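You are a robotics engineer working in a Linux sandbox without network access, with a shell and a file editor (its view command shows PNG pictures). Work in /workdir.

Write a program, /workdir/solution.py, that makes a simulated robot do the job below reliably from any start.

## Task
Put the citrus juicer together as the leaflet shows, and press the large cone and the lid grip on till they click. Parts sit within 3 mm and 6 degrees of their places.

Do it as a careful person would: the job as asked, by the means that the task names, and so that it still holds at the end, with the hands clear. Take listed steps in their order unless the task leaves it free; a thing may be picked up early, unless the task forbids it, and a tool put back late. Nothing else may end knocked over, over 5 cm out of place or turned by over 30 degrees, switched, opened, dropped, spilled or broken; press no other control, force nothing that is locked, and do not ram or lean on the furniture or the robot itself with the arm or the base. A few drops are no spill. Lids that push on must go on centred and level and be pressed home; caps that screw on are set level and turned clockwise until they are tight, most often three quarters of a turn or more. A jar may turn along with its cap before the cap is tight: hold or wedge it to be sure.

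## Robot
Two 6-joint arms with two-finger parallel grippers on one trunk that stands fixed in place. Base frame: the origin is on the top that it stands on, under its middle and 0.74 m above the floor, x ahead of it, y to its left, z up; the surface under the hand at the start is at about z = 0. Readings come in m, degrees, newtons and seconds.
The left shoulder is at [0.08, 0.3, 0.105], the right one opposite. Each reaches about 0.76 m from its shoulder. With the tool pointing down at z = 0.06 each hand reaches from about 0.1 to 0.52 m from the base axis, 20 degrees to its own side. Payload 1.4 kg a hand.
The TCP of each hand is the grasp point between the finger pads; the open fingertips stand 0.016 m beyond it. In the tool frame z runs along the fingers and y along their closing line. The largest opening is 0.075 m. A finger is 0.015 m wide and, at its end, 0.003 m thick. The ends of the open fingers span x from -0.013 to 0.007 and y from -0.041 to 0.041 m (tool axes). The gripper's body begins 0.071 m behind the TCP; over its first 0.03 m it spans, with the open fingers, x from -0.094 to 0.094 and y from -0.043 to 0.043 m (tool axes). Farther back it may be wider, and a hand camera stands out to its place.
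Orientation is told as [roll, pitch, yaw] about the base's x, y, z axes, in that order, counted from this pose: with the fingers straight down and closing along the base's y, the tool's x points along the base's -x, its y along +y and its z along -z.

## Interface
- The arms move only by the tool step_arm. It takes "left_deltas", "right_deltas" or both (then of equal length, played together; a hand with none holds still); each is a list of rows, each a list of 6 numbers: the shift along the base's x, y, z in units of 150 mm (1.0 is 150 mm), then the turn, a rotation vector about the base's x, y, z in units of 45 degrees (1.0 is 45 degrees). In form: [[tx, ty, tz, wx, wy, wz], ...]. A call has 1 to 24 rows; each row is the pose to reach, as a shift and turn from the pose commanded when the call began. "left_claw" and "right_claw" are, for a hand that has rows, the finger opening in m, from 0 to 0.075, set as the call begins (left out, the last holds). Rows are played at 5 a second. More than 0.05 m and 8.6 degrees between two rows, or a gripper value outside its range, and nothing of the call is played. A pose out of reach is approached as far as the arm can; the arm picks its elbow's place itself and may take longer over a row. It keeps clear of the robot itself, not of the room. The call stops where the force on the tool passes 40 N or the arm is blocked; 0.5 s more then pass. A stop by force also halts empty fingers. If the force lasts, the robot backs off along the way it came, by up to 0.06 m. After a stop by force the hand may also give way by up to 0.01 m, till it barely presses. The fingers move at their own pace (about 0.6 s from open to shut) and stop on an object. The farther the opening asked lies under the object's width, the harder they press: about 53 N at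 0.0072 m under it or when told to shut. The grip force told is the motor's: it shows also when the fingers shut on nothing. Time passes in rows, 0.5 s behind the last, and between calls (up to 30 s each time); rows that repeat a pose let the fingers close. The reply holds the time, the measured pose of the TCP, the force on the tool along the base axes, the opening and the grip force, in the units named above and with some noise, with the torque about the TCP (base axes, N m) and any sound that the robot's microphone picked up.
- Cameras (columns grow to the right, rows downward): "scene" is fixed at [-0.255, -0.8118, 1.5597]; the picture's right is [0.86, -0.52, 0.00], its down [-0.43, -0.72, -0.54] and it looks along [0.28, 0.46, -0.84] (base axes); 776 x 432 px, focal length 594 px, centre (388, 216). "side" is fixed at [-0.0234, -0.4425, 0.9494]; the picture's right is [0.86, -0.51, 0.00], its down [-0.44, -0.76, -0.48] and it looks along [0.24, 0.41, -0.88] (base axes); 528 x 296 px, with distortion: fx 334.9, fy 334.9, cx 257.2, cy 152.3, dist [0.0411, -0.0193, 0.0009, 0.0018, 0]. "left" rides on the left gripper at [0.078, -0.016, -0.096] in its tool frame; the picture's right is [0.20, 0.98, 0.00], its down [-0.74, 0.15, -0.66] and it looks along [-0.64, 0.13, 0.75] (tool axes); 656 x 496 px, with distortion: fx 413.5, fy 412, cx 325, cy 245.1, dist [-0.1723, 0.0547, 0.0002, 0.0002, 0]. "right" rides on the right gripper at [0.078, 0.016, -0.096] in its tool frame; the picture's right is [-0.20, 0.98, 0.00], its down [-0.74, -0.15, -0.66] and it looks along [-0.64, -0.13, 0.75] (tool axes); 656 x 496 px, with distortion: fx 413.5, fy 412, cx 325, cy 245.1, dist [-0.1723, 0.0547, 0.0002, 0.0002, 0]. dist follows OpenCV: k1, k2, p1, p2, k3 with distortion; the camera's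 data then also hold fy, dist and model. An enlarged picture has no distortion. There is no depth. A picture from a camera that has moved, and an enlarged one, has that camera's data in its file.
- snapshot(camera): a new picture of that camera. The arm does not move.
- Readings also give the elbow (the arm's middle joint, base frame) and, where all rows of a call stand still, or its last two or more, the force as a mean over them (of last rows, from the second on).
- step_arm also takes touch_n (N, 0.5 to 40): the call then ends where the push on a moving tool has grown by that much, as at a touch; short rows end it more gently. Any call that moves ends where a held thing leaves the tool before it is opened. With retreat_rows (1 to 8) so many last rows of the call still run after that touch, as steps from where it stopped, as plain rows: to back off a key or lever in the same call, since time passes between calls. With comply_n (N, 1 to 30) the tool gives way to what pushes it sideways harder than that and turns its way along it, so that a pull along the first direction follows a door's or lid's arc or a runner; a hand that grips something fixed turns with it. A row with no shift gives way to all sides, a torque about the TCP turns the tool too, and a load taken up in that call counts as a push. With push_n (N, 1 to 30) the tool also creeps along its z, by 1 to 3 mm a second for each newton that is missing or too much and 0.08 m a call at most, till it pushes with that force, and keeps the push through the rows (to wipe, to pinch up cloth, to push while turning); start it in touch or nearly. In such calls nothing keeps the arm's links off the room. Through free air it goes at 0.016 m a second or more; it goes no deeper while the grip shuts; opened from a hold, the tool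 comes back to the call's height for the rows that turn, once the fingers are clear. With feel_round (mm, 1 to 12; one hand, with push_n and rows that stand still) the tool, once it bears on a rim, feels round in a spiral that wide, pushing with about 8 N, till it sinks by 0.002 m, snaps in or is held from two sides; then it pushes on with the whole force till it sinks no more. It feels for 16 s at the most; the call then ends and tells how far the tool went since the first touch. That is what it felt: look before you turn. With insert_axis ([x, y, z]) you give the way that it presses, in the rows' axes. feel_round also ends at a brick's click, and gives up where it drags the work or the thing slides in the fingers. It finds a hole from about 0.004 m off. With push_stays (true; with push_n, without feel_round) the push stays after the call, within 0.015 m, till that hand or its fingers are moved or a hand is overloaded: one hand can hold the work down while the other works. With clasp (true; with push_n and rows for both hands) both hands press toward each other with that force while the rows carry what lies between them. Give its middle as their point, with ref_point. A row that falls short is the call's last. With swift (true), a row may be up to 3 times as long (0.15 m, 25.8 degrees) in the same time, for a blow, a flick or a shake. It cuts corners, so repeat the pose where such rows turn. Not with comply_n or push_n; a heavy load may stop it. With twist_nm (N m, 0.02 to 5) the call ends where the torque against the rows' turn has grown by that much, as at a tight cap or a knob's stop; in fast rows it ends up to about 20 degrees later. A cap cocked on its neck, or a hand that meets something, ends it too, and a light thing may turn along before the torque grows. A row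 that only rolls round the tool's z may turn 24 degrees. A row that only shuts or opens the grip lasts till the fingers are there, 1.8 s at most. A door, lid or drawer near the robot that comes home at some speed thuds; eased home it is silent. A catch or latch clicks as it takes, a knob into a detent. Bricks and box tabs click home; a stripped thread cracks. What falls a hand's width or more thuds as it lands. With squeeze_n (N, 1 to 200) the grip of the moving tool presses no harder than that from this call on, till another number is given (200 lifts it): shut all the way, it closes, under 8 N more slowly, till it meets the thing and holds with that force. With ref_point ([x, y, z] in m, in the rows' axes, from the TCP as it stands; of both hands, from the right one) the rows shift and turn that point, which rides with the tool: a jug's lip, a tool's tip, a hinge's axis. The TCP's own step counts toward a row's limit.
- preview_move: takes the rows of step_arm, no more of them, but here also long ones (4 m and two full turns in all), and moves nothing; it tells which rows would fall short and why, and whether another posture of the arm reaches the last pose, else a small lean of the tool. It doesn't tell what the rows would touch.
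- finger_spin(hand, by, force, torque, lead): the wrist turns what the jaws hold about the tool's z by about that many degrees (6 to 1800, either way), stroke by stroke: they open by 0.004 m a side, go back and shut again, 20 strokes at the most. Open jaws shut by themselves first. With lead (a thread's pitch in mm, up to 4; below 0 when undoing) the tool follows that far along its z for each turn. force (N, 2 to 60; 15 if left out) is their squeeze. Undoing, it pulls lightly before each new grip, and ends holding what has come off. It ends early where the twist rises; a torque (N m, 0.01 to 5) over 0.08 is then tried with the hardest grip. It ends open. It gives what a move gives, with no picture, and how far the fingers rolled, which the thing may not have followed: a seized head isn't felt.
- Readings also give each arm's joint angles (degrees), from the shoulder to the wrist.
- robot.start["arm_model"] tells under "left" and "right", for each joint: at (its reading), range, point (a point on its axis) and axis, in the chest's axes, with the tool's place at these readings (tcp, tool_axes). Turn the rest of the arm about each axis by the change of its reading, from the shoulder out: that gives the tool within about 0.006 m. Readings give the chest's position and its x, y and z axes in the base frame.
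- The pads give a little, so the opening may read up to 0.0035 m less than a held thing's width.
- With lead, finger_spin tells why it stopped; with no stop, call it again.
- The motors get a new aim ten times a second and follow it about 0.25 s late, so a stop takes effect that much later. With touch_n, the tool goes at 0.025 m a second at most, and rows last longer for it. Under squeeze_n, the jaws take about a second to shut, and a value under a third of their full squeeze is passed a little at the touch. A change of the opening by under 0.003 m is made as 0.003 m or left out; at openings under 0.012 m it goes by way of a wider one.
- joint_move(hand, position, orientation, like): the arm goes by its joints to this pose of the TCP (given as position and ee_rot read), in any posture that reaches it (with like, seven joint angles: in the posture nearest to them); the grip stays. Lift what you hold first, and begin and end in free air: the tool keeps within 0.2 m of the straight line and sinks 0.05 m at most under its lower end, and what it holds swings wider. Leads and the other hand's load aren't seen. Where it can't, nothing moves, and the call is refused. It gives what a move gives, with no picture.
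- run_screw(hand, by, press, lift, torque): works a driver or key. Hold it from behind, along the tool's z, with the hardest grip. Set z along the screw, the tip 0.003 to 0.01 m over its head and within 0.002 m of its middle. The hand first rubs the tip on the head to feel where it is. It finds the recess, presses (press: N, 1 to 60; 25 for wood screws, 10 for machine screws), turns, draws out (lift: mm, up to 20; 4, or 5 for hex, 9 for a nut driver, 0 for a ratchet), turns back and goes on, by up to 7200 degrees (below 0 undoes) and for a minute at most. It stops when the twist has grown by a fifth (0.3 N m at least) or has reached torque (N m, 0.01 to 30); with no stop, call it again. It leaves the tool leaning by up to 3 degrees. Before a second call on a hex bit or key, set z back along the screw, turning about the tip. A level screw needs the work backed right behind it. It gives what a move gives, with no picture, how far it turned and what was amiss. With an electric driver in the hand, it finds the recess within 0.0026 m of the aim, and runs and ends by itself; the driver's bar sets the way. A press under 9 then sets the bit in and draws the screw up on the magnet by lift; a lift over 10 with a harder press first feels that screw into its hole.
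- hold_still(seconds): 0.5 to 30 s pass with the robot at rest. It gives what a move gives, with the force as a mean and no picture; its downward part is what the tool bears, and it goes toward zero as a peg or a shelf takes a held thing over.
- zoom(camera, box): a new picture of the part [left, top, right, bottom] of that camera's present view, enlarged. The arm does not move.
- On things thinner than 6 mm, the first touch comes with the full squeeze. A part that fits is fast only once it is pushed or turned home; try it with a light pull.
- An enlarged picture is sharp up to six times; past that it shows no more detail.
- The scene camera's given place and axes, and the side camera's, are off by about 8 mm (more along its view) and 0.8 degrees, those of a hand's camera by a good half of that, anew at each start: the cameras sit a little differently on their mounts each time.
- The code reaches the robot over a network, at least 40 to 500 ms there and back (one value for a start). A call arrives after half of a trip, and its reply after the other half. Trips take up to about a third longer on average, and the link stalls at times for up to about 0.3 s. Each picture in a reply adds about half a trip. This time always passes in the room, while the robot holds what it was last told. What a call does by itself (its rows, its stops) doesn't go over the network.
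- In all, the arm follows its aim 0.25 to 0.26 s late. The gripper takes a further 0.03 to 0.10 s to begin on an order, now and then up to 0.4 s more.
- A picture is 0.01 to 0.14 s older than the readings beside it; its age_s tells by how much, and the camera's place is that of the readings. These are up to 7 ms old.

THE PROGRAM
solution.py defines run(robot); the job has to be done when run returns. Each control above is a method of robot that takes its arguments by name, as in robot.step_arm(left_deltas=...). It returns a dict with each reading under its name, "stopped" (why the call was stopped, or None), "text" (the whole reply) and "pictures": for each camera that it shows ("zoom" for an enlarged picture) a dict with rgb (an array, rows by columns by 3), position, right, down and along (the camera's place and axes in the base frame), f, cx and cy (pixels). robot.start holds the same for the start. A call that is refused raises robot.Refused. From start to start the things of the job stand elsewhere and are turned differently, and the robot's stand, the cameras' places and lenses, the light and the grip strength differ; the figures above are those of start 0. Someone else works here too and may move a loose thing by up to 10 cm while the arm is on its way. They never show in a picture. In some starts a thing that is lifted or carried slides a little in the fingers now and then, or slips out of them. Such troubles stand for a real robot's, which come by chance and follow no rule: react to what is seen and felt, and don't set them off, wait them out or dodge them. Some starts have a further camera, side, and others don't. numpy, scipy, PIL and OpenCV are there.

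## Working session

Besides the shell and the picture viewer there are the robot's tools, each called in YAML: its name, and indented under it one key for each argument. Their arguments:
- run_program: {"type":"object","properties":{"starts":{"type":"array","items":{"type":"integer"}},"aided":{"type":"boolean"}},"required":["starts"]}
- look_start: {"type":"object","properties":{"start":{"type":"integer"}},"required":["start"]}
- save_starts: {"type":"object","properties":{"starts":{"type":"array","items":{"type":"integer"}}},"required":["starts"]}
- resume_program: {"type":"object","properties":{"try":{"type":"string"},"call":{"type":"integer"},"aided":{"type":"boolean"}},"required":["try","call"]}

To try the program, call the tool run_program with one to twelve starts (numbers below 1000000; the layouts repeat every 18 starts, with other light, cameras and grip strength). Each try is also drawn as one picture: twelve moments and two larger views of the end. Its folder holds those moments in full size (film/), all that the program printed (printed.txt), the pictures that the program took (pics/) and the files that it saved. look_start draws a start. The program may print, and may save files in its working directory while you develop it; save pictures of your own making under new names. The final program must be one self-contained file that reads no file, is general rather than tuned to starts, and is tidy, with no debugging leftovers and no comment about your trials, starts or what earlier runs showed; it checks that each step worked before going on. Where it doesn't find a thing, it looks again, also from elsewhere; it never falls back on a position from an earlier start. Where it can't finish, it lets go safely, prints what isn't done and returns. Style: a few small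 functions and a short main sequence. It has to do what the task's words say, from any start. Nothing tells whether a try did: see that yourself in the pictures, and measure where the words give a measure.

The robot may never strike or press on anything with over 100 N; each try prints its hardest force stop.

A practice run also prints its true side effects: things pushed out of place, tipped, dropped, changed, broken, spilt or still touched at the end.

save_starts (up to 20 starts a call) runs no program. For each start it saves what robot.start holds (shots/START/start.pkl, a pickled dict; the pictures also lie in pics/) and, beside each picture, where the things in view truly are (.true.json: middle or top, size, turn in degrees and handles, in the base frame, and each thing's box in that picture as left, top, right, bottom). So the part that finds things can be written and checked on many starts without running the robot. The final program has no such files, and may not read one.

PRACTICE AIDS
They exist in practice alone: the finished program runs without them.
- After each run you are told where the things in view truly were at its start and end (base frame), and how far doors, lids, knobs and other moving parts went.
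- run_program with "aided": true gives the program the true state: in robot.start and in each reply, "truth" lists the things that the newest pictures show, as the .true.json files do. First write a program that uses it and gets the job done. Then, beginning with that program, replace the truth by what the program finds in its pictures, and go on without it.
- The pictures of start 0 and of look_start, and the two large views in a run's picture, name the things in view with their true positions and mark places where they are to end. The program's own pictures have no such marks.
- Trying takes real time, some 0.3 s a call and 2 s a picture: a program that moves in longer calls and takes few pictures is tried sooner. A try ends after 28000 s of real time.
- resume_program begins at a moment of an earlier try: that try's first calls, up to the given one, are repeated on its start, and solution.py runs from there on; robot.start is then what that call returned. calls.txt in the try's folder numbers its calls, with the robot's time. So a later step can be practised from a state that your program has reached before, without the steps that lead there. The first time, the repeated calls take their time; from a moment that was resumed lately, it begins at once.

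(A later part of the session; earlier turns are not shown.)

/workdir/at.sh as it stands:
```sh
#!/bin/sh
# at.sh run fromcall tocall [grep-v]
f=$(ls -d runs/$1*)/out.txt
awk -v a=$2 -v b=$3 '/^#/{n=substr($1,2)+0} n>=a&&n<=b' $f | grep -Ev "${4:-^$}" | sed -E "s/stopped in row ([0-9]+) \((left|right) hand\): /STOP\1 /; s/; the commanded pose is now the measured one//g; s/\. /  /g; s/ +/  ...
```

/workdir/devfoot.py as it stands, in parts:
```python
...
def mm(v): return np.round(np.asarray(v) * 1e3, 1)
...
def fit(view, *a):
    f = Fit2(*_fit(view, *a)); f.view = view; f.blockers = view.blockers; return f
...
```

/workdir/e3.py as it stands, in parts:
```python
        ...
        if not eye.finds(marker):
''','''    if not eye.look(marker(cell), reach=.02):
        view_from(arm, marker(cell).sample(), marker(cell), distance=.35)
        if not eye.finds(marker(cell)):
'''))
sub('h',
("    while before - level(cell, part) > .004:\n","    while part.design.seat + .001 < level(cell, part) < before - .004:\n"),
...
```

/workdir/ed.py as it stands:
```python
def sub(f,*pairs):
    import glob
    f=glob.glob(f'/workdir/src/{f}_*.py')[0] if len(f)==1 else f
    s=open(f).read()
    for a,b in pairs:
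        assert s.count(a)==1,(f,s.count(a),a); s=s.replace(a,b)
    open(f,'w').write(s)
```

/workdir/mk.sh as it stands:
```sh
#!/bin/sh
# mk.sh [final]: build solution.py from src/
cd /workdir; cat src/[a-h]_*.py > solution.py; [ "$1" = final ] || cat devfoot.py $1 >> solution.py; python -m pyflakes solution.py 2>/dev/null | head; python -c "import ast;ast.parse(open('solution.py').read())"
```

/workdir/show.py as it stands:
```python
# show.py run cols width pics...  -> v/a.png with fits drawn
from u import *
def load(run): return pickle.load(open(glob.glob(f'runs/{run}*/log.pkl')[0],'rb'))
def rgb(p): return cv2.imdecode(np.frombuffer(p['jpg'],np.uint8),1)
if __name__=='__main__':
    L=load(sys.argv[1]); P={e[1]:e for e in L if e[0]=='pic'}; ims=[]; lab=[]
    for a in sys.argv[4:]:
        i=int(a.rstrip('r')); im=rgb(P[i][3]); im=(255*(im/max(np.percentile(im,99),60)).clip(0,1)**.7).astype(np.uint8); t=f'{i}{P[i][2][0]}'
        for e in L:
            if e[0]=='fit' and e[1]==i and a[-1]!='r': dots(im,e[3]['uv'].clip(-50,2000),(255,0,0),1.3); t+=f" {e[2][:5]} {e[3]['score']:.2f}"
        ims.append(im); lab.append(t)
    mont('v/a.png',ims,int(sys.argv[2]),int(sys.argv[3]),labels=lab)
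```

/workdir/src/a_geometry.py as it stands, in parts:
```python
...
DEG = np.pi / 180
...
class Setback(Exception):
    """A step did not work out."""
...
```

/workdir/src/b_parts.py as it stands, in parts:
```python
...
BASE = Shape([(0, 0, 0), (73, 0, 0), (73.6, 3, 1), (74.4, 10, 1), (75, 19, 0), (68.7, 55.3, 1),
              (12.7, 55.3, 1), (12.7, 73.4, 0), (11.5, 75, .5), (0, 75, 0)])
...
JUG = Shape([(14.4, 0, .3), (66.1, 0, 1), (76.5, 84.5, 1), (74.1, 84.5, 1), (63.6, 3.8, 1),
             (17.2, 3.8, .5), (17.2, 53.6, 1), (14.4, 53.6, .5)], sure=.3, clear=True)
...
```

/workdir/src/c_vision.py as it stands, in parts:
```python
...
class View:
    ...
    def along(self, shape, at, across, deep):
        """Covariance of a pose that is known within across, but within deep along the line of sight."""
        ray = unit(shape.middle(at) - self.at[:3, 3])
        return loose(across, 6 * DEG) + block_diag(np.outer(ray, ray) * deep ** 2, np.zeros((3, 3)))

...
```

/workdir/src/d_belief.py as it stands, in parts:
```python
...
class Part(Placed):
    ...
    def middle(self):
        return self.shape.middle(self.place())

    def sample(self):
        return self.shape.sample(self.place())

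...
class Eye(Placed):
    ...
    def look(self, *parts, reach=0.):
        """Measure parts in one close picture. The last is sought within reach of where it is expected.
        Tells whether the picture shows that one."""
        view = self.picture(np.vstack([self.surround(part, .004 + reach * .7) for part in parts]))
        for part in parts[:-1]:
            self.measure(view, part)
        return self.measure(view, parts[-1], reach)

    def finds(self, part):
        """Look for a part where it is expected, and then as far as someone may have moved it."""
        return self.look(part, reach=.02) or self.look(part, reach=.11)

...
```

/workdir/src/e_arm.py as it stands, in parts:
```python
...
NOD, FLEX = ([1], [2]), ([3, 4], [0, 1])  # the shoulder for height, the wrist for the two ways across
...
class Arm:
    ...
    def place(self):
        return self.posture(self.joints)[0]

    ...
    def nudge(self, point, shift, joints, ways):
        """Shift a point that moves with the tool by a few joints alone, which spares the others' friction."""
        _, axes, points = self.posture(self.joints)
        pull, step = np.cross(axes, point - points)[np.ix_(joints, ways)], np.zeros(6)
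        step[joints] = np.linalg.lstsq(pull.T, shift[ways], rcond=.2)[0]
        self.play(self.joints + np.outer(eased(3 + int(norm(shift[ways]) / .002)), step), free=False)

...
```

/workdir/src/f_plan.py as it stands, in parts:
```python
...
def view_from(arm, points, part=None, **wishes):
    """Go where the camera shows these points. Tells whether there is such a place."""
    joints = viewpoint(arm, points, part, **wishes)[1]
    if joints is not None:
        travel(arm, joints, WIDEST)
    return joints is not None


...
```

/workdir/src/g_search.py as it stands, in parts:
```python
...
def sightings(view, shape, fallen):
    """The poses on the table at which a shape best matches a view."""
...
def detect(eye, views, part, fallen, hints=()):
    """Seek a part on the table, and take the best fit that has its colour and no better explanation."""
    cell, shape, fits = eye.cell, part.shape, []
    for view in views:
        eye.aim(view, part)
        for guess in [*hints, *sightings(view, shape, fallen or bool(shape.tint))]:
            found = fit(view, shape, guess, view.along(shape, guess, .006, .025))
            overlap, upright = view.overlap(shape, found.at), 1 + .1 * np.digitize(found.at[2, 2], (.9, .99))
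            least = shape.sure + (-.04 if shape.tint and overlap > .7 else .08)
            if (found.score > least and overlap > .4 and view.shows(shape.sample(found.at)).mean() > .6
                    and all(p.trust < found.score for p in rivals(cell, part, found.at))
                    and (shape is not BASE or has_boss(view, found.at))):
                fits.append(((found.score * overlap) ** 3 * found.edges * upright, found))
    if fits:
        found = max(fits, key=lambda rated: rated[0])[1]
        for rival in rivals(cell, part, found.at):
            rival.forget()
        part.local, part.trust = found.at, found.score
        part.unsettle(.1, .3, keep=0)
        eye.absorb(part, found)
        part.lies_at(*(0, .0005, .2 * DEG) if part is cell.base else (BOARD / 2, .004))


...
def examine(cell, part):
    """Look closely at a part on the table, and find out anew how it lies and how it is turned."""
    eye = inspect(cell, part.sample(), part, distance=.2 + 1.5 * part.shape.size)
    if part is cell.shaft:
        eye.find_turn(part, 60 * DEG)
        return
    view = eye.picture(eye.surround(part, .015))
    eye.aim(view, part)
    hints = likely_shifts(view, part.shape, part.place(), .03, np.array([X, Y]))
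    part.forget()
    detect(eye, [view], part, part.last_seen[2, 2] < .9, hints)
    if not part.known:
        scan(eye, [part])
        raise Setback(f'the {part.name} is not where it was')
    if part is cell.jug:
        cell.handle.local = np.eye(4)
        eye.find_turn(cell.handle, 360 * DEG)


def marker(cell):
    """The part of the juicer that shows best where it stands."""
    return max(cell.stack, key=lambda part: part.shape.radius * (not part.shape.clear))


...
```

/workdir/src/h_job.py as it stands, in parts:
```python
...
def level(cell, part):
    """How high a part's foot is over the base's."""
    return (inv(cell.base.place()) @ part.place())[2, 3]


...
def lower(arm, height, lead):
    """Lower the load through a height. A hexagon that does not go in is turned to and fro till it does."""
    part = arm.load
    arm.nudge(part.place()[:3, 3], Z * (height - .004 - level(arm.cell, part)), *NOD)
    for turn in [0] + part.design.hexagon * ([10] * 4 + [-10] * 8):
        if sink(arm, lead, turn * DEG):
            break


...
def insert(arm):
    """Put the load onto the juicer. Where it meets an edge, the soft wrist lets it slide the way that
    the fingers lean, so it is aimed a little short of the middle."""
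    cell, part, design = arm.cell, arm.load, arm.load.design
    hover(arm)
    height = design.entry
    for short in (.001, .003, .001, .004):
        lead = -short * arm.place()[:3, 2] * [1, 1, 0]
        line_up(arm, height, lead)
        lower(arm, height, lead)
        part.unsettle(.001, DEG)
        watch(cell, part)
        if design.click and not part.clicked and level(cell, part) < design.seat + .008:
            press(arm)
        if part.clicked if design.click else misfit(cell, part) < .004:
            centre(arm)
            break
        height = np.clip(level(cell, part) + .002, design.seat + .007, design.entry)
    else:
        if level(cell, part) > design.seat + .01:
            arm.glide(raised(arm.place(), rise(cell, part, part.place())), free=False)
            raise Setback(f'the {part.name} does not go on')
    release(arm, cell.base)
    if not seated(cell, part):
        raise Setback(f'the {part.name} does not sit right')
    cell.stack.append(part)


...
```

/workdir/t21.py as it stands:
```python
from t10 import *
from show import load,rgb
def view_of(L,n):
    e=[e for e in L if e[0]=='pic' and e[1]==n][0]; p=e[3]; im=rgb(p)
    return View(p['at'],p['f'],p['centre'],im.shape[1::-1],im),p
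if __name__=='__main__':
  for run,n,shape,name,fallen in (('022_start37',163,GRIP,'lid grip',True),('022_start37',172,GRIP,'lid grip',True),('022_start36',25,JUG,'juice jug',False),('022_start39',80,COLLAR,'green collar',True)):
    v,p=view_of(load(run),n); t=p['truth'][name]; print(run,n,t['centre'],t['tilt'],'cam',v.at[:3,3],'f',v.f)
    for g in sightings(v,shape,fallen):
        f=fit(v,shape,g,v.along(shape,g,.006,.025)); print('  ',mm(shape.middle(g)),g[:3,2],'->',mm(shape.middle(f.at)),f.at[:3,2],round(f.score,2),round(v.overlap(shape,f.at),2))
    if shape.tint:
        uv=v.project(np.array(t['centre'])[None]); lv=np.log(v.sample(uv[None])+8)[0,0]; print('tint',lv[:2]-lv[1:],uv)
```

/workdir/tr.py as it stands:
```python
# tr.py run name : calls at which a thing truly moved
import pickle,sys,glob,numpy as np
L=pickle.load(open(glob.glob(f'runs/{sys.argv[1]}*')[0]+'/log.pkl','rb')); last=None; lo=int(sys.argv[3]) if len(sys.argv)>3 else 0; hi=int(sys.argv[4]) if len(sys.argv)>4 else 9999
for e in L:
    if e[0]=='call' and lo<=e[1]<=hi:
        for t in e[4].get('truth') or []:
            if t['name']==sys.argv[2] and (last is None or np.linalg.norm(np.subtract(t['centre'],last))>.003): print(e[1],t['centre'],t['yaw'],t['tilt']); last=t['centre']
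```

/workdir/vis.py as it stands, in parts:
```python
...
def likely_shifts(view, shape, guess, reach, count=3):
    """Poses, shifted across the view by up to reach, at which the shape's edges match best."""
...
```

```bash
cd /workdir && W=140 ./at.sh 024_start75 355 380 '^ *p[0-9]+ . (small|shaft)' | head -60; echo ....;  W=140 ./at.sh 024_start72 432 456  | head -70
```

```text
#355 t745 l n12 [333.5 -28.7 207] F [1 -4 2] w 57.2 load [-1.4 2.6 188.8] [-0.3 0.2] 
#356 t747 l n7 [332.5 -28.2 208.1] F [1 -1 1] w 57.2 load [-2.3 3.2 189.9] [-0.5 0.3] 
#357 t749 l n7 [333.7 -30.1 209.1] F [1 -1 0] w 57.2 load [-1.1 1.1 190.9] [-0.8 0.6] 
#358 t751 l n6 [334.3 -29.3 208.8] F [-1 1 -2] w 57.2 load [-0.4 1.9 190.7] [-0.9 0.4] 
 p146 l large cone: ok 0.81 inn [-0 0.1 0.2] 0.5 err [10 2.1 0.3] tilt 1.1/1 true [-4 2 190.3]
 p147 r large cone: ok 0.87 inn [0.4 -0.5 1.4] 0.4 err [9.9 2.5 0.3] tilt 0.9/1 true [-4 2 190.3]
#361 t754 l n6 [334.1 -29 208.4] F [1 -1 1] w 57.2 load [-0.8 2.4 190.3] [-0.8 0.4] 
#362 t756 l n6 [334.1 -29 208.3] F [0 -1 2] w 57.2 load [-0.8 2.4 190.2] [-0.8 0.4] 
#363 t757 l n6 [334.1 -29.1 208.2] F [2 -1 1] w 57.2 load [-0.8 2.3 190.1] [-0.8 0.4] 
#364 t759 l n6 [334.4 -28.8 208.2] F [1 -2 1] w 57.2 load [-0.5 2.6 190.1] [-0.8 0.4] 
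== lower left 
#365 t762 l n10 [335.8 -30.7 198.2] F [1 -2 0] w 57.2 load [0.5 0.9 179.9] [-0 -0.7] 
#366 t765 l n9 [334.4 -29.6 183.1] F [0 -1 0] w 57.2 load [-0.8 1.9 164.8] [0.1 -0.4] 
#367 t767 l n9 [336 -30.1 168.3] F [0 1 0] w 57.2 load [0.8 1.2 150] [0.1 -0.2] 
#368 t769 l n8 [335.9 -30.7 161.7] F [1 0 2] w 57.2 load [0.7 0.5 143.5] [-0.3 0.4] 
 p148 l large cone: ok 0.73 inn [-0.1 0 0] 0.3 err [9.8 1.8 0.1] tilt 0.2/0 true [-2 1 143.3]
 p149 r large cone: ok 0.73 inn [-0.1 -0.8 1] 0.1 err [9.7 1.6 -0.2] tilt 0.2/0 true [-2 1 143.3]
== press left
#371 t772 l n5 [334.1 -29.5 158] F [1 0 13] w 57.2 load [-1.1 2 139.6] [0.3 -0.3] 
#372 t773 l n3 [333.4 -28.1 156.3] F [-1 0 18] w 57.2 load [-1.8 3.5 138] [0.4 -0.6] 
#373 t775 l n3 [332.3 -27.4 153.2] F [0 -1 21] w 57.2 load [-2.8 4.4 134.8] [0.6 -0.9] 
#374 t776 l n3 [331.6 -27.4 147.7] F [1 -1 25] w 57.2 load [-3.6 4.5 129.2] [0.9 -1.3] ['heard: snap']
#375 t778 l n9 [334.3 -31.3 159.2] F [0 1 4] w 57.2 load [-0.9 -0.1 141.1] [-0.4 0.7] 
== centre left
 p150 l strainer: ok 0.68 inn [-0.3 -1 -1.3] 0.2 err [9.1 0.3 -0.1] tilt 0.1/0 true [-2 1 119.5]
 p150 l large cone: ok 0.72 inn [-0 0.2 0.4] 0.3 err [8.5 0.8 -0] tilt 0.9/0 true [-2 1 142.3]
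 p151 r strainer: ok 0.70 inn [0.5 -0.3 0.5] 0.1 err [9.2 0.3 -0.1] tilt 0.1/0 true [-2 1 119.5]
 p151 r large cone: ok 0.73 inn [0.6 -0.2 1.3] 0.3 err [8.5 1 0.1] tilt 0.8/0 true [-2 1 142.3]
== release left base
#378 t780 l n2 [335.1 -31.2 161] F [1 -1 2] w 57.2 load [-0.2 -0.2 143] [-0.6 0.9] 
#379 t782 l n6 [335.4 -31 160.9] F [1 -1 1] w 74.9 
#380 t786 l n15 [336 -32.2 235.1] F [1 -2 0] w 74.9 
 p152 l large cone: ok 0.70 inn [-0.1 -1.6 0.6] 1.8 err [9.1 0.5 -0.3] tilt 0.3/0 true [-2 1 142.3]
 p153 r large cone: ok 0.74 inn [0.5 -0.8 2.6] 0.6 err [9.2 1.2 -0.2] tilt 0.2/0 true [-2 1 142.3]
== seek 
== examine lid
....
#432 t888 r n14 [391.1 -0.6 301.1] F [0 0 1] w 12.6 load [1 -1 222.1] [-0.9 -0.6] 
#433 t894 l n22 [272.3 101 279.7] F [2 0 1] w 74.8 
 p165 l strainer: ok 0.65 inn [0.7 -1.3 -0.2] 0.1 err [-1.4 5.5 -1.4] tilt 0.4/0 true [0 2 119.5]
 p166 l large cone: ok 0.85 inn [-0 -1 1.1] 0.2 err [0.7 4.8 -1.9] tilt 0.7/0 true [0 3 142.3]
 p166 l strainer: ok 0.65 inn [0.1 -0.2 0.3] 0.0 err [-1.3 5.4 -1.4] tilt 0.5/0 true [0 2 119.5]
 p166 l lid: ok 0.42 inn [-0.4 0.3 1.1] 0.2 err [-1.1 6.4 -1] tilt 0.7/1 true [0 -1 221.5]
 p167 r large cone: ok 0.89 inn [3.1 -0.3 -0.3] 0.2 err [0.5 4.8 -1.8] tilt 0.7/0 true [0 3 142.3]
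 p167 r strainer: ok 0.67 inn [0.5 -0.5 0.2] 0.4 err [-1.6 5.5 -1.3] tilt 0.4/0 true [0 2 119.5]
 p167 r lid: ok 0.39 inn [-0.9 -0.3 0.1] 0.5 err [-0.1 5.6 -1.3] tilt 0.7/1 true [0 -1 221.5]
== line_up right 
 p168 l large cone: ok 0.84 inn [0 -0.6 1.3] 0.2 err [0.5 4.8 -1.8] tilt 0.7/0 true [0 3 142.3]
 p168 l strainer: ok 0.65 inn [0 -0.3 0.6] 0.1 err [-1.6 5.5 -1.3] tilt 0.4/0 true [0 2 119.5]
 p168 l lid: ok 0.44 inn [0 0.1 -1.1] 0.1 err [-0.3 5.7 -1.4] tilt 0.7/1 true [0 -1 221.5]
 p169 r large cone: ok 0.86 inn [0.5 -0 -0] 0.0 err [0.4 4.9 -1.8] tilt 0.7/0 true [0 3 142.3]
 p169 r strainer: ok 0.67 inn [0.1 -0.3 0.1] 0.3 err [-1.5 5.5 -1.3] tilt 0.4/0 true [0 2 119.5]
 p169 r lid: ok 0.39 inn [-0.2 0 -0.1] 0.2 err [-0.2 5.4 -0.6] tilt 0.7/1 true [0 -1 220.5]
#439 t901 r n18 [390.3 -0.2 240.2] F [1 -1 -1] w 12.6 load [-0.6 -0.7 161] [-0 -0.2] 
#440 t903 r n8 [389.7 -0.4 242.1] F [3 2 0] w 12.6 load [-0.9 -0.5 162.9] [-0.2 -0.4] 
#441 t905 r n7 [389.2 -0.6 243.8] F [0 0 0] w 12.6 load [-1.2 -0.6 164.6] [-0.4 -0.6] 
#442 t907 r n6 [389.5 -1 243.8] F [0 0 0] w 12.6 load [-0.8 -1.1 164.6] [-0.4 -0.5] 
 p170 l large cone: ok 0.63 inn [-0.2 -0.4 0.9] 0.1 err [0.4 4.8 -1.8] tilt 0.7/0 true [0 3 142.3]
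 p170 l strainer: ok 0.57 inn [-0.1 -0.4 0.4] 0.1 err [-1.6 5.5 -1.3] tilt 0.4/0 true [0 2 119.5]
 p170 l lid: ok 0.46 inn [-1 -0.9 0.2] 0.3 err [-1.9 6.4 -1.3] tilt 0.5/1 true [-2 -1 164.5]
 p171 r large cone: ok 0.69 inn [1.9 -0.4 0.6] 0.1 err [0.3 5 -1.7] tilt 0.7/0 true [0 3 142.3]
 p171 r strainer: ok 0.58 inn [-1.1 0 0.1] 0.4 err [-1.2 5.2 -1.6] tilt 0.4/0 true [0 2 119.5]
 p171 r lid: ok 0.39 inn [-0.1 0.3 0] 0.4 err [-0.8 5.6 -1.8] tilt 0.4/1 true [-2 -1 164.5]
#445 t910 r n6 [391.1 -1.7 244] F [1 0 -1] w 12.6 load [0.9 -1.5 164.8] [-0.4 -0.9] 
#446 t912 r n6 [390.9 -1.5 244] F [1 0 0] w 12.6 load [0.6 -1.3 164.8] [-0.4 -0.9] 
== lower right 
#447 t915 r n10 [392.9 0.2 236.5] F [-1 -1 -3] w 12.6 load [1.6 -0.4 157.2] [0.3 -0.2] 
#448 t917 r n8 [392.3 0.1 232.4] F [-1 1 -2] w 12.6 load [1.9 -0.1 153.2] [-0.3 -0.5] 
 p172 l large cone: ok 0.58 inn [0.1 -0.5 1.1] 0.1 err [0.2 5.1 -1.7] tilt 0.7/0 true [0 3 142.3]
 p172 l strainer: ok 0.48 inn [0 -0.1 0.1] 0.1 err [-1.2 5.2 -1.6] tilt 0.4/0 true [0 2 119.5]
 p172 l lid: ok 0.47 inn [0.1 -0 -0.8] 0.1 err [-0.8 5.4 -1.3] tilt 0.3/1 true [0 2 153.5]
 p173 r large cone: ok 0.64 inn [1 -0.2 1] 0.2 err [0.2 5.1 -1.7] tilt 0.7/0 true [0 3 142.3]
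 p173 r strainer: ok 0.52 inn [-0.7 0.1 -0] 0.2 err [-0.9 5.1 -1.7] tilt 0.4/0 true [0 2 119.5]
 p173 r lid: ok 0.41 inn [-0.3 0.3 -0.4] 0.3 err [-0.5 5.2 -1.6] tilt 0.4/1 true [0 2 153.5]
 misfit lid 1.3 [0.3 -0.4 0.2] [-0.6 0.3]
== centre right
 p174 l strainer: ok 0.48 inn [0 0.1 0] 0.1 err [-1 5.1 -1.6] tilt 0.4/0 true [0 2 119.5]
 p174 l lid: ok 0.47 inn [0 0.5 -0.7] 0.1 err [-0.5 5.2 -1.5] tilt 0.4/1 true [0 2 153.5]
 p175 r strainer: ok 0.52 inn [-0.3 0.1 -0] 0.1 err [-0.9 5.1 -1.7] tilt 0.4/0 true [0 2 119.5]
 p175 r lid: ok 0.43 inn [-0.1 0.1 -0.4] 0.2 err [-0.6 5.2 -1.5] tilt 0.4/1 true [0 2 153.5]
== release right base
#453 t921 r n2 [392.2 -0 231.8] F [0 0 -1] w 12.6 load [2 -0.2 152.6] [-0.5 -0.4] 
#454 t923 r n6 [392.3 -0 231.9] F [-1 -1 -1] w 24.6 
#455 t926 r n13 [392.6 2 294.1] F [2 2 3] w 24.6 
 p176 l large cone: ok 0.55 inn [0.1 -0.4 1.2] 0.1 err [0.1 5.2 -1.6] tilt 0.7/0 true [0 3 142.3]
 p176 l strainer: ok 0.54 inn [0.1 -0.1 -0] 0.1 err [-0.9 5.1 -1.7] tilt 0.4/0 true [0 2 119.5]
 p176 l lid: ok 0.43 inn [0.4 -0.6 -0.6] 0.7 err [-0.8 5.6 -1.5] tilt 0.4/0 true [0 2 152.5]
 p177 r large cone: ok 0.53 inn [-1.6 -1.3 -1.1] 0.2 err [0.1 5.2 -1.7] tilt 0.7/0 true [0 3 142.3]
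 p177 r strainer: NO 0.36 inn [0.1 0.7 0.3] 0.5 err [-0.9 5.2 -1.7] tilt 0.4/0 true [0 2 119.5]
 p177 r lid: ok 0.49 inn [1.9 0.7 0.9] 0.5 err [-1.7 6.6 -0.8] tilt 0.3/0 true [0 2 152.5]
 misfit lid 0.7 [0.8 1.2 0] [0 0.3]
== seek 
== examine lid grip
```

```bash
cd /workdir && W=140 ./at.sh 024_start72 396 432 '^ *p[0-9]+ . (small|shaft)' | head -70; python tr.py 024_start72 'large cone' 400 440 | head -20
```

```text
#396 t821 l n9 [394.7 9.4 164.9] F [3 -2 2] w 56.9 load [2.3 0.3 147.2] [0.3 -0.3] 
#397 t823 l n7 [395.3 8.7 161.3] F [2 0 2] w 56.9 load [3.1 -0.5 143.7] [-0.3 0.2] 
 p154 l large cone: ok 0.73 inn [-0 0.1 0.1] 0.5 err [-2.3 6.5 -1.6] tilt 0.7/0 true [3 1 143.3]
 p155 r large cone: ok 0.76 inn [-0 -1.8 3.4] 0.7 err [-2.2 6.7 -1.7] tilt 0.7/0 true [3 1 143.3]
== press left
#400 t825 l n5 [394.5 10.6 157.5] F [2 -2 14] w 56.9 load [2 1.4 139.8] [0.6 -0.3] 
#401 t827 l n3 [393.5 11.6 156.1] F [-1 0 17] w 56.9 load [0.8 2.4 138.4] [0.9 -0.6] 
#402 t828 l n3 [392 12.4 152.5] F [-1 1 19] w 56.9 load [-0.8 3.2 134.7] [1.3 -0.9] ['heard: snap']
#403 t830 l n7 [394.8 9.6 158.5] F [1 -1 3] w 56.9 load [2.5 0.3 140.9] [0.3 0.2] 
== centre left
 p156 l strainer: ok 0.70 inn [1.3 -1 -0.3] 0.2 err [-2.6 6.5 -1.2] tilt 0.4/0 true [1 1 119.5]
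 p156 l large cone: ok 0.78 inn [-0.1 -0 0.3] 0.2 err [-1.2 6.6 -1.4] tilt 0.7/0 true [2 1 142.3]
 p157 r strainer: ok 0.70 inn [-0.6 -1.1 0.4] 0.1 err [-2.5 6.5 -1.3] tilt 0.5/0 true [1 1 119.5]
 p157 r large cone: ok 0.68 inn [0.3 -0.3 1] 0.4 err [-1.3 6.8 -1.2] tilt 0.7/0 true [2 1 142.3]
#406 t833 l n6 [394.3 8.2 159.9] F [2 -1 2] w 56.9 load [1.9 -1.2 142.4] [0.1 0.5] 
#407 t835 l n6 [394.3 8.3 160] F [1 -1 0] w 56.9 load [1.9 -1 142.4] [0.1 0.4] 
#408 t836 l n6 [394.3 8.3 160] F [1 -1 0] w 56.9 load [1.9 -1 142.4] [0.1 0.4] 
#409 t838 l n6 [394.2 8.3 159.9] F [1 0 0] w 56.9 load [1.8 -1.1 142.3] [0.1 0.4] 
#410 t840 l n6 [394.3 8.4 160] F [0 -1 0] w 56.9 load [1.9 -0.9 142.4] [0.1 0.4] 
#411 t842 l n6 [394.4 8.5 160] F [0 0 0] w 56.9 load [2 -0.8 142.5] [0.1 0.4] 
== release left base
#412 t843 l n2 [394.4 8.6 159.9] F [0 -1 0] w 56.9 load [2 -0.7 142.4] [0.1 0.4] 
#413 t845 l n6 [394.4 8.6 159.9] F [1 0 1] w 74.8 
#414 t849 l n15 [395.5 9 235.3] F [-2 1 -1] w 74.8 
 p158 l large cone: ok 0.78 inn [1.1 -0.8 0.6] 0.5 err [-1.9 6.6 -1.4] tilt 0.8/0 true [2 1 142.3]
 p159 r large cone: ok 0.69 inn [-0.1 -1 3.1] 0.4 err [-1.3 6.9 -1.5] tilt 0.7/0 true [2 1 142.3]
== seek 
== examine lid
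#417 t853 l n14 [382.8 282.2 292] F [3 -1 3] w 74.8 
#418 t857 l n13 [285.1 389.3 297] F [-2 2 0] w 74.8 
#419 t861 r n17 [338.8 -215.1 219.6] F [-1 0 -1] w 75.0 
 p160 r lid: ok 0.57 inn [0 0 0.] 0.0 err [-2.1 5.3 -2.1] tilt 0.6/0
 detect right lid False 0.57
== plan lid right tilt 44.6 to None
== pick right lid 
#421 t867 r n14 [434.9 -206.4 112.2] F [0 1 -1] w 24.3 
 p161 r lid: ok 0.47 inn [0.1 2.7 1.4] 0.2 err [-1.5 5.1 -1.1] tilt 0.6/0
#423 t870 r n8 [435.6 -206.7 102.2] F [0 0 0] w 24.3 
 p162 r lid: ok 0.45 inn [0.4 -0.1 0.5] 0.4 err [-1.4 5.2 -1.1] tilt 0.7/0
#425 t873 r n7 [437.2 -206.4 90.6] F [1 0 0] w 24.3 
 p163 r lid: ok 0.43 inn [0.6 -0.2 -0.1] 0.2 err [-1.4 5.5 -1.1] tilt 0.6/0
#427 t876 r n8 [436.9 -206.7 86.6] F [1 1 0] w 24.3 
#428 t878 r n6 [436.9 -206.3 86.6] F [0 0 -1] w 12.6 
#429 t880 r n9 [436.4 -206.4 112.7] F [0 0 -2] w 12.6 
 p164 r lid: ok 0.45 inn [-0.2 0.3 0.3] 0.1 err [-0.4 5.4 0.2] tilt 0.8/0
== insert right
#431 t884 r n14 [420.6 -73.4 310] F [-2 -2 -4] w 12.6 
#432 t888 r n14 [391.1 -0.6 301.1] F [0 0 1] w 12.6 load [1 -1 222.1] [-0.9 -0.6] 
400 [0.402, -0.001, 0.173] -116.0 0
431 [0.399, 0.001, 0.172] -115.0 0
```

```bash
cd /workdir && for f in runs/02[0-4]*/out.txt; do awk -v f=$f '/^#/{last=$0} /^== plan/{p=$3" "$4} /SETBACK/&&/slipped|missed|turned in|left its|keeps/{print substr(f,6,12), substr($0,12,40), "|", substr(last,1,110)}' $f; done; for f in runs/02[0-4]*/out.txt; do grep -H -o -E "heard: (thud|crack|[a-z ]*)" $f | grep -v snap; done | sort | uniq -c; grep -l MOVED runs/*/out.txt
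```

```text
021_start15/ the fingers missed the small cone | #335 t717 l n6 [ 121.7 -135.5   22.3] F [0 0 0] w 51.8  
021_start5/o the small cone slipped out | #393 t872 l n15 [ 151.3 -131.9  146.8] F [-1 -1  0] w 0.0  ['heard: thud', 'stopped in row 8 (left hand): the 
021_start5/o the fingers missed the small cone | #418 t931 l n6 [ 133.4 -157.4   21.1] F [-1  0 -1] w 51.8  
021_start5/o the fingers missed the small cone | #435 t970 l n6 [ 135.3 -158.1   20.3] F [-2  0  0] w 52.1  
022_start36/ the strainer slipped out | #238 t501 r n9 [ 248.2 -422.    89.4] F [ 0  0 -2] w 0.0  ['stopped in row 7 (right hand): the held thing left
023_start60/ the lid grip has left its place | #483 t1003 l n6 [296.8 198.8 329.7] F [0 0 4] w 74.6  
024_start73/ the large cone has left its place | #638 t1444 l n10 [337.7  47.4 261.6] F [-3  2 -2] w 74.9  
024_start80/ the strainer slipped out | #325 t642 r n9 [ 277.8 -376.9   91. ] F [ 0  2 -2] w 0.0  ['stopped in row 8 (right hand): the held thing left
024_start86/ the strainer slipped out | #197 t444 l n9 [ 196.4 -183.8   80.6] F [ 1 -1 -2] w 0.0  ['stopped in row 9 (left hand): the held thing left 
      2 runs/021_start5/out.txt:heard: thud
```

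```bash
cd /workdir && cat > mv.py <<'E'
# things that jumped without being held
import pickle,glob,sys,numpy as np
for d in sorted(glob.glob(f'runs/{sys.argv[1]}*')):
    try: L=pickle.load(open(d+'/log.pkl','rb'))
    except Exception: continue
    T={}; first={}
    for e in L:
        if e[0]=='call':
            for t in e[4].get('truth') or []:
                n=t['name']; c=np.array(t['centre'])
                if n in T and c[2]<.07 and T[n][2]<.07 and abs(c[2]-T[n][2])<.003 and np.linalg.norm(c-T[n])>.008 and n not in first: print(d[5:],e[1],n,T[n],c)
                if n in T and c[2]>T[n][2]+.012: first[n]=1
                T[n]=c
E
python mv.py 02
```

```text
021_start12 206 white strainer [ 0.297 -0.355  0.028] [ 0.293 -0.319  0.028]
021_start15 225 white strainer [ 0.294 -0.362  0.028] [ 0.284 -0.333  0.028]
021_start5 632 juicer motor base [0.409 0.009 0.038] [ 0.365 -0.024  0.04 ]
022_start36 238 white strainer [ 0.296 -0.354  0.029] [ 0.298 -0.362  0.028]
022_start39 182 green collar [0.275 0.19  0.015] [0.186 0.224 0.015]
023_start55 3 juicer lid [ 0.44  -0.196  0.045] [ 0.458 -0.26   0.045]
023_start58 182 green collar [0.316 0.2   0.015] [0.332 0.289 0.015]
023_start63 3 white strainer [ 0.297 -0.305  0.028] [ 0.283 -0.247  0.028]
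023_start64 3 juicer lid [ 0.445 -0.21   0.045] [ 0.465 -0.26   0.045]
023_start71 3 juicer lid [ 0.445 -0.21   0.045] [ 0.381 -0.195  0.045]
024_start75 387 juicer lid [ 0.379 -0.268  0.045] [ 0.314 -0.257  0.045]
024_start77 3 juicer lid [ 0.432 -0.19   0.045] [ 0.405 -0.203  0.045]
024_start80 325 white strainer [ 0.265 -0.452  0.028] [ 0.272 -0.446  0.028]
024_start86 438 lid grip [ 0.499 -0.174  0.019] [ 0.477 -0.119  0.019]
```

```bash
cd /workdir && python sm.py 022_start52; ls runs/022_start52; python tr.py 022_start52 'large cone' 380 520; python tr.py 022_start52 'small cone' 330 520; python tr.py 022_start52 'drive shaft' 330 520
```

```text
022_start52 #502 t1012 | shaft l v 0.1 0.2 | jug l 0.3 v 0.4 1.0 | collar l v 0.3 0.2 | strainer r v 3.0 1.0 | pulp disc l v 0.4 0.4 | small cone l v~~~~~~~~~ 1.0 0.1 | large cone l 0.8 v P *snap#399 | lid l v 0.5 0.7 | lid grip r 1.0 v P *snap#493
calls.txt
film.png
log.pkl
out.txt
printed.txt
solution.py
380 [0.385, 0.096, 0.253] -175.0 0
383 [0.385, 0.098, 0.218] -175.0 1
390 [0.388, 0.096, 0.208] -175.0 1
391 [0.387, 0.097, 0.19] -175.0 1
392 [0.386, 0.097, 0.174] -176.0 1
447 [0.423, 0.067, 0.155] -127.0 91
330 [0.384, 0.097, 0.19] 78.0 1
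336 [0.386, 0.095, 0.185] 78.0 1
345 [0.385, 0.096, 0.17] 58.0 1
346 [0.385, 0.097, 0.163] 58.0 1
447 [0.416, 0.072, 0.155] 53.0 91
330 [0.385, 0.097, 0.109] -63.0 0
```

```bash
cd /workdir && W=150 ./at.sh 022_start52 392 402 '^ *p[0-9]+ . (shaft)' | head -40; echo ...; W=150 ./at.sh 022_start52 426 450  | head -70
```

```text
#392 t804 l n9 [394.7 94.2 164.8] F [0 0 -1] w 57.3 load [2.3 0.6 145.2] [0.3 -0.1] 
#393 t806 l n7 [395.3 93.5 163.3] F [0 0 3] w 57.3 load [3.2 -0.3 143.8] [-0.6 0.5] 
 p140 l small cone: ok 0.68 inn [-1 1.5 0.6] 0.3 err [13.7 -4.9 -0.4] tilt 0.2/0 true [1 -1 139.4]
 p140 l large cone: ok 0.64 inn [-0 0 -0.1] 0.3 err [13.5 -5.2 -0.6] tilt 0.3/1 true [2 -1 143.3]
 p141 r small cone: ok 0.75 inn [-0.6 0.4 0.5] 0.2 err [13.8 -4.9 -0.4] tilt 0.2/0 true [1 -1 139.4]
 p141 r large cone: ok 0.76 inn [0.5 -0.2 0.8] 0.6 err [13.3 -4.8 -0.4] tilt 0.3/1 true [2 -1 143.3]
== press left
#396 t808 l n5 [393.8 94.8 161.4] F [-1 0 12] w 57.3 load [1.3 1.4 141.9] [-0 -0.1] 
#397 t810 l n3 [392.5 94.6 160.6] F [-2 2 16] w 57.3 load [-0.1 1.3 141.1] [0.2 -0.3] 
#398 t811 l n3 [391.9 96 156.8] F [-2 1 20] w 57.3 load [-0.8 2.9 137.1] [0.8 -0.8] 
#399 t812 l n3 [390.5 96.1 153.1] F [0 1 24] w 57.3 load [-2.2 3.1 133.5] [0.9 -0.8] ['heard: snap']
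#400 t814 l n8 [394 93.9 161.3] F [-3 2 0] w 57.3 load [1.7 0.3 141.9] [-0.7 0.5] 
== release left base
#401 t815 l n2 [394.1 94 161.5] F [-2 0 -2] w 57.3 load [1.8 0.3 142.1] [-0.7 0.7] 
#402 t817 l n6 [394.2 94 161.6] F [-1 1 -1] w 75.1 
...
#429 t879 l n13 [391.6 94.3 250.5] F [1 -2 0] w 12.6 load [-0.7 0.8 162.7] [-0.2 0.2] 
#430 t881 l n7 [391.5 94.2 250.7] F [-1 0 -3] w 12.6 load [-0.7 0.7 162.9] [-0.2 0.1] 
#431 t883 l n7 [391.4 94 250.5] F [0 -1 -2] w 12.6 load [-0.9 0.5 162.7] [-0.2 0.1] 
#432 t885 l n7 [391.3 93.9 250.8] F [0 1 -2] w 12.6 load [-0.9 0.3 162.9] [-0.3 0.2] 
#433 t887 l n7 [391.3 93.9 250.9] F [0 0 -1] w 12.6 load [-0.9 0.3 163] [-0.3 0.2] 
#434 t889 l n7 [391.3 93.9 251] F [0 -1 0] w 12.6 load [-0.9 0.3 163.1] [-0.3 0.2] 
 p154 l large cone: ok 0.63 inn [-0.7 0.2 0.6] 0.5 err [13.7 -5.8 -0.3] tilt 0.4/0 true [1 -1 142.3]
 p154 l strainer: ok 0.59 inn [0.2 0 0.1] 0.1 err [13.3 -6.3 -0.4] tilt 0.1/0 true [1 0 119.5]
 p154 l lid: ok 0.37 inn [-0 0 0.4] 0.3 err [13.7 -6.4 0.2] tilt 0.3/1 true [-1 0 162.5]
 p155 r large cone: ok 0.56 inn [-0.3 -0.2 1] 0.2 err [13.7 -5.8 -0.4] tilt 0.4/0 true [1 -1 142.3]
 p155 r strainer: ok 0.64 inn [0 -0.1 -0] 0.2 err [13.3 -6.3 -0.4] tilt 0.1/0 true [1 0 119.5]
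 p155 r lid: ok 0.41 inn [0.2 0 -0.8] 0.6 err [13.6 -6.3 0.2] tilt 0.3/1 true [-1 0 162.5]
#437 t891 l n6 [391.3 94.2 251] F [-2 0 -2] w 12.6 load [-0.6 0.8 163.2] [-0.5 0] 
#438 t893 l n6 [391.2 93.7 251] F [0 1 -3] w 12.6 load [-0.7 0.4 163.3] [-0.5 -0] 
#439 t895 l n6 [391.5 94.1 251.1] F [-1 0 -2] w 12.6 load [-0.3 0.9 163.3] [-0.6 -0.1] 
#440 t897 l n6 [391.7 94.3 251.1] F [0 0 -2] w 12.6 load [-0.1 1.1 163.4] [-0.6 -0.1] 
#441 t898 l n6 [391.8 94.4 251.2] F [-1 0 -2] w 12.6 load [0.1 1.2 163.4] [-0.6 -0.1] 
#442 t900 l n6 [392 94.9 251.4] F [-1 1 -3] w 12.6 load [0.5 1.6 163.6] [-0.7 -0.1] 
== lower left 
#443 t903 l n10 [394.5 92.7 242.6] F [1 -2 -1] w 12.6 load [1.1 0.5 154.7] [0.4 -0.9] 
#444 t905 l n8 [394.1 93.1 240.5] F [1 0 1] w 12.6 load [2.2 -0.7 152.7] [-0.5 0.2] 
 p156 l large cone: ok 0.68 inn [-0.5 0 0.4] 0.5 err [12.7 -5.8 -0.3] tilt 0.4/0 true [2 -1 142.3]
 p156 l strainer: ok 0.46 inn [-0 -0 0.1] 0.4 err [13.3 -6.3 -0.4] tilt 0.1/0 true [1 0 119.5]
 p156 l lid: ok 0.41 inn [0.1 -0 -0.3] 0.7 err [13.6 -6.1 -0.3] tilt 0.2/0 true [2 -1 152.5]
 p157 r large cone: ok 0.54 inn [-0.6 -0.2 1.4] 0.2 err [12.8 -5.8 -0.4] tilt 0.3/0 true [2 -1 142.3]
 p157 r strainer: ok 0.61 inn [-0.2 -0.1 -0.2] 0.1 err [13.3 -6.3 -0.4] tilt 0.1/0 true [1 0 119.5]
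 p157 r lid: ok 0.42 inn [0.3 -0.1 -0.9] 0.1 err [13.3 -6 -0.4] tilt 0.2/0 true [2 -1 152.5]
 misfit lid 0.5 [-0.3 -1 -0.4] [-0.1 -0.1]
== release left base
#447 t907 l n2 [393.2 94.3 242.6] F [-1 1 -2] w 12.6 load [0.8 0.8 154.7] [0 -0.] 
#448 t909 l n6 [393 94.3 242.5] F [0 1 -1] w 24.8 
#449 t912 l n13 [394.4 92.9 302] F [-3 3 -4] w 24.8 
 p158 l large cone: NO 0.00 inn [0 0 0.] 0.0 err [-23.2 23.2 16.7] tilt 0.3/91
 p158 l strainer: NO 0.36 inn [-1.3 -1 -0.8] 0.4 err [13.3 -5.3 -0.4] tilt 0.1/0 true [1 -1 119.5]
 p158 l lid: ok 0.51 inn [-0.6 -1.8 0.8] 0.2 err [11.3 -4.6 1.2] tilt 0.2/0 true [2 -2 152.5]
 p159 r large cone: NO 0.14 inn [-0.9 -1.5 -0.5] 0.2 err [-23.2 23.2 16.7] tilt 0.3/91
 p159 r strainer: ok 0.61 inn [-0.8 0.2 -0.2] 0.0 err [13.4 -5.4 -0.4] tilt 0.1/0 true [1 -1 119.5]
 p159 r lid: ok 0.44 inn [-2.1 -0.9 -0.5] 0.3 err [12.4 -5.9 -0.1] tilt 0.1/0 true [2 -2 152.5]
 misfit lid 0.7 [-1.4 -0.4 -0] [-0.1 0]
== seek 
== examine lid grip
```

```bash
cd /workdir && W=150 ./at.sh 024_start80 318 326; python tr.py 024_start80 'white strainer' 310 350; W=150 ./at.sh 024_start86 191 198; python tr.py 024_start86 'white strainer' 185 225; W=150 ./at.sh 024_start86 208 216; cat tr.py
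```

```text
#318 t631 r n7 [273.7 -376.7 58.8] F [2 0 1] w 23.4 
 p112 r strainer: ok 0.63 inn [0.2 0.3 -0.3] 0.3 err [-5.8 -0.1 1.9] tilt 0.5/0
#320 t633 r n8 [272 -375.7 51.9] F [0 0 0] w 23.4 
#321 t635 r n7 [275 -375.7 55.7] F [1 -1 1] w 23.4 
#322 t637 r n6 [274.9 -376 55.7] F [1 0 0] w 23.4 
#323 t639 r n6 [274.4 -375.5 55.5] F [0 0 1] w 23.4 
#324 t641 r n6 [274.7 -375.6 55.6] F [0 -1 1] w 2.9 
#325 t642 r n9 [277.8 -376.9 91] F [0 2 -2] w 0.0 ['STOP8 the held thing left the tool']
!! SETBACK the strainer slipped out
#326 t644 r n6 [277.5 -376.5 90.7] F [0 0 0] w 20.2 
310 [0.265, -0.452, 0.028] -95.0 0
325 [0.272, -0.446, 0.028] -97.0 0
342 [0.273, -0.446, 0.058] -97.0 0
344 [0.397, -0.437, 0.201] -53.0 2
345 [0.357, -0.095, 0.195] 4.0 2
#191 t435 l n9 [194.4 -181.1 72.8] F [-1 4 -1] w 23.6 
 p77 l strainer: ok 0.75 inn [-0.4 0.2 -0.1] 0.1 err [-7.3 -8.2 -0.9] tilt 0.8/0
#193 t437 l n7 [194.1 -181.4 60.4] F [0 -1 1] w 23.6 
 p78 l strainer: ok 0.68 inn [-0.1 0.3 -0.4] 0.1 err [-7.4 -8.1 -0.8] tilt 0.8/0
#195 t440 l n7 [194.7 -181.2 53.6] F [0 -2 1] w 23.6 
#196 t442 l n6 [195.1 -181 53.5] F [0 1 -1] w 3.2 
#197 t444 l n9 [196.4 -183.8 80.6] F [1 -1 -2] w 0.0 ['STOP9 the held thing left the tool']
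!! SETBACK the strainer slipped out
#198 t446 l n6 [196.3 -183.8 79.9] F [0 1 0] w 20.0 
185 [0.278, -0.158, 0.028] -90.0 0
197 [0.275, -0.163, 0.028] -90.0 0
212 [0.275, -0.164, 0.055] -90.0 1
214 [0.209, 0.071, 0.199] -86.0 1
215 [0.321, 0.216, 0.196] -46.0 0
223 [0.323, 0.214, 0.193] -47.0 2
224 [0.325, 0.213, 0.188] -47.0 1
225 [0.323, 0.214, 0.192] -47.0 2
#209 t471 l n8 [190.4 -184.9 53.1] F [0 1 0] w 23.2 
#210 t473 l n6 [192.2 -184.5 53.3] F [0 2 -1] w 23.2 
#211 t475 l n6 [192.5 -184.4 53.3] F [0 1 0] w 3.2 
#212 t478 l n9 [192.3 -185.3 80.1] F [1 -3 -2] w 3.2 
 p84 l strainer: ok 0.68 inn [1.2 0.9 -0.6] 1.1 err [-6.9 -7.3 -0.6] tilt 0.6/1
== insert left
#214 t482 l n15 [130.4 45.5 225.7] F [0 -2 2] w 3.2 
#215 t486 l n15 [274.9 148.8 222.2] F [-2 2 -4] w 3.2 load [-4 1.1 174.6] [0.8 -0.2] 
#216 t490 r n15 [333.7 -135 272.8] F [0 -1 2] w 75.2 
# tr.py run name : calls at which a thing truly moved
import pickle,sys,glob,numpy as np
L=pickle.load(open(glob.glob(f'runs/{sys.argv[1]}*')[0]+'/log.pkl','rb')); last=None; lo=int(sys.argv[3]) if len(sys.argv)>3 else 0; hi=int(sys.argv[4]) if len(sys.argv)>4 else 9999
for e in L:
    if e[0]=='call' and lo<=e[1]<=hi:
        for t in e[4].get('truth') or []:
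            if t['name']==sys.argv[2] and (last is None or np.linalg.norm(np.subtract(t['centre'],last))>.003): print(e[1],t['centre'],t['yaw'],t['tilt']); last=t['centre']
```

```bash
cd /workdir && cp -r src src_old5 && python - <<'E'
from ed import sub
sub('g',("""            least = shape.sure + (-.04 if shape.tint and overlap > .7 else .08)
""","""            expected = any(norm(shape.middle(found.at) - shape.middle(hint)) < .01 for hint in hints[:1])
            least = shape.sure + (-.04 if shape.tint and overlap > .7 else 0 if expected else .08)
"""),
("""    hints = likely_shifts(view, part.shape, part.place(), .03, np.array([X, Y]))
""","""    hints = [part.place(), *likely_shifts(view, part.shape, part.place(), .03, np.array([X, Y]))]
"""),
("""    if not eye.look(marker(cell), reach=.02):
        view_from(arm, marker(cell).sample(), marker(cell), distance=.35)
        if not eye.finds(marker(cell)):
            raise Setback('the juicer is not where it was')
""","""    marks = [part for part in cell.stack[::-1] if part.shape.radius >= BASE.radius and part is not cell.jug]
    if not any(eye.look(mark, reach=.02) for mark in marks[:2]):
        view_from(arm, np.vstack([mark.sample() for mark in marks]), cell.base, slope=30 * DEG, distance=.35)
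        if not any(eye.finds(mark) for mark in marks[::-1]):
            raise Setback('the juicer is not where it was')
"""))
sub('h',("""    arm.nudge(part.place()[:3, 3], Z * (height - .004 - level(arm.cell, part)), *NOD)
""","""    arm.nudge(part.place()[:3, 3], Z * (height - .005 - level(arm.cell, part)), *NOD)
"""),
("""        height = np.clip(level(cell, part) + .002, design.seat + .007, design.entry)""",
"""        height = np.clip(level(cell, part), design.seat + .007, design.entry)"""))
E
cat > t36.py <<'E'
from t21 import *
for run,n,shape,name in (('024_start77',25,JUG,'juice jug'),('024_start77',96,JUG,'juice jug'),('024_start77',98,JUG,'juice jug')):
    L=load(run); v,p=view_of(L,n); t=p['truth'][name]; print(run,n,t['centre'],'f',v.f)
    for g in sightings(v,shape,False):
        f=fit(v,shape,g,v.along(shape,g,.006,.025)); print('  ',mm(shape.middle(g)),'->',mm(shape.middle(f.at)),round(f.score,2))
E
./mk.sh && python t36.py
```

```text
024_start77 25 [0.249, 0.368, 0.051] f 730.4
   [116.  443.   46.2] -> [121.7 436.1  50.7] 0.12
   [140.  549.   46.2] -> [144.6 551.3  50.8] 0.11
   [125.  549.   46.2] -> [126.7 547.2  46.3] 0.09
   [262.  368.   46.2] -> [249.  346.7  57. ] 0.37
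024_start77 96 [0.249, 0.368, 0.051] f 753.8
   [134.  537.   46.2] -> [137.1 535.3  49. ] 0.11
   [259.  362.   46.2] -> [249.2 345.6  53.8] 0.36
   [125.  528.   46.2] -> [132.9 512.   50.8] 0.1
   [116.  422.   46.2] -> [123.  415.8  51.4] 0.12
024_start77 98 [0.249, 0.368, 0.051] f 773.6
   [256.  353.   46.2] -> [250.3 344.2  50.7] 0.37
   [249.  346.   46.2] -> [250.3 344.1  50.7] 0.37
   [249.  353.   46.2] -> [250.3 344.1  50.7] 0.37
   [525.  516.   46.2] -> [520.5 512.8  45.2] 0.17
```

```bash
cd /workdir && for f in runs/02[2-4]*/out.txt; do awk -v f=$f '/^== plan/{p=$3" "$4} /^== press/{n=0;on=1} /^#/&&on{n++; if(/snap/){match($0,/F \[[^]]*\]/); printf "%s:%d %s; ", p,n,substr($0,RSTART,RLENGTH); on=0}} /^== (line_up|centre|release)/&&on{printf "%s:NOSNAP%d; ",p,n; on=0} END{print substr(f,6,12)}' $f; done | sed -E 's/ +/ /g'
```

```text
large cone:5 F [-1 -1 30]; lid grip:3 F [-1 1 19]; 022_start36/
large cone:4 F [-1 0 24]; 022_start37/
022_start39/
large cone:5 F [ 2 -1 3]; lid grip:2 F [ 1 -1 18]; 022_start44/
large cone:4 F [ 0 -1 29]; lid grip:4 F [-1 0 28]; 022_start50/
large cone:4 F [ 0 1 24]; lid grip:2 F [ 0 0 17]; 022_start52/
large cone:3 F [ 0 -1 21]; lid grip:4 F [ 0 1 26]; 023_start55/
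large cone:3 F [ 0 -2 21]; lid grip:2 F [ 1 0 16]; 023_start57/
large cone:4 F [ 1 -2 24]; lid grip:3 F [-1 1 21]; 023_start58/
large cone:5 F [ 2 -1 31]; 023_start59/
large cone:3 F [ 1 0 22]; lid grip:4 F [ 0 -2 27]; 023_start60/
large cone:5 F [-1 -1 32]; lid grip:4 F [ 2 2 25]; 023_start61/
large cone:2 F [ 0 -1 18]; lid grip:4 F [ 1 -2 26]; 023_start63/
large cone:3 F [ 1 -1 21]; lid grip:3 F [ 0 0 21]; 023_start64/
large cone:2 F [ 0 0 17]; lid grip:4 F [0 0 2]; 023_start65/
large cone:2 F [ 0 -1 19]; lid grip:3 F [-1 0 21]; 023_start67/
large cone:3 F [-1 -1 20]; lid grip:2 F [ 0 0 17]; 023_start69/
large cone:3 F [-1 -1 21]; lid grip:3 F [ 1 0 22]; 023_start71/
large cone:3 F [-1 1 19]; lid grip:4 F [ 1 2 26]; 024_start72/
large cone:2 F [ 0 0 18]; lid grip:5 F [ 2 0 30]; 024_start73/
large cone:3 F [ 0 1 22]; lid grip:2 F [ 0 0 18]; 024_start74/
large cone:4 F [ 1 -1 25]; lid grip:5 F [ 0 -1 30]; 024_start75/
large cone:2 F [ 0 -2 18]; lid grip:4 F [ 0 0 27]; 024_start76/
large cone:3 F [ 0 0 21]; lid grip:4 F [ 0 -1 26]; 024_start77/
large cone:5 F [ 0 -3 33]; lid grip:4 F [ 2 0 26]; 024_start80/
large cone:3 F [ 0 0 21]; lid grip:3 F [ 1 -1 21]; 024_start81/
large cone:3 F [ 0 0 20]; lid grip:3 F [ 0 0 20]; 024_start84/
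large cone:2 F [ 0 -1 18]; lid grip:3 F [-1 -1 21]; 024_start86/
large cone:3 F [-1 0 22]; lid grip:3 F [ 0 0 21]; 024_start88/
large cone:4 F [ 0 -1 24]; lid grip:2 F [ 0 0 18]; 024_start89/
```

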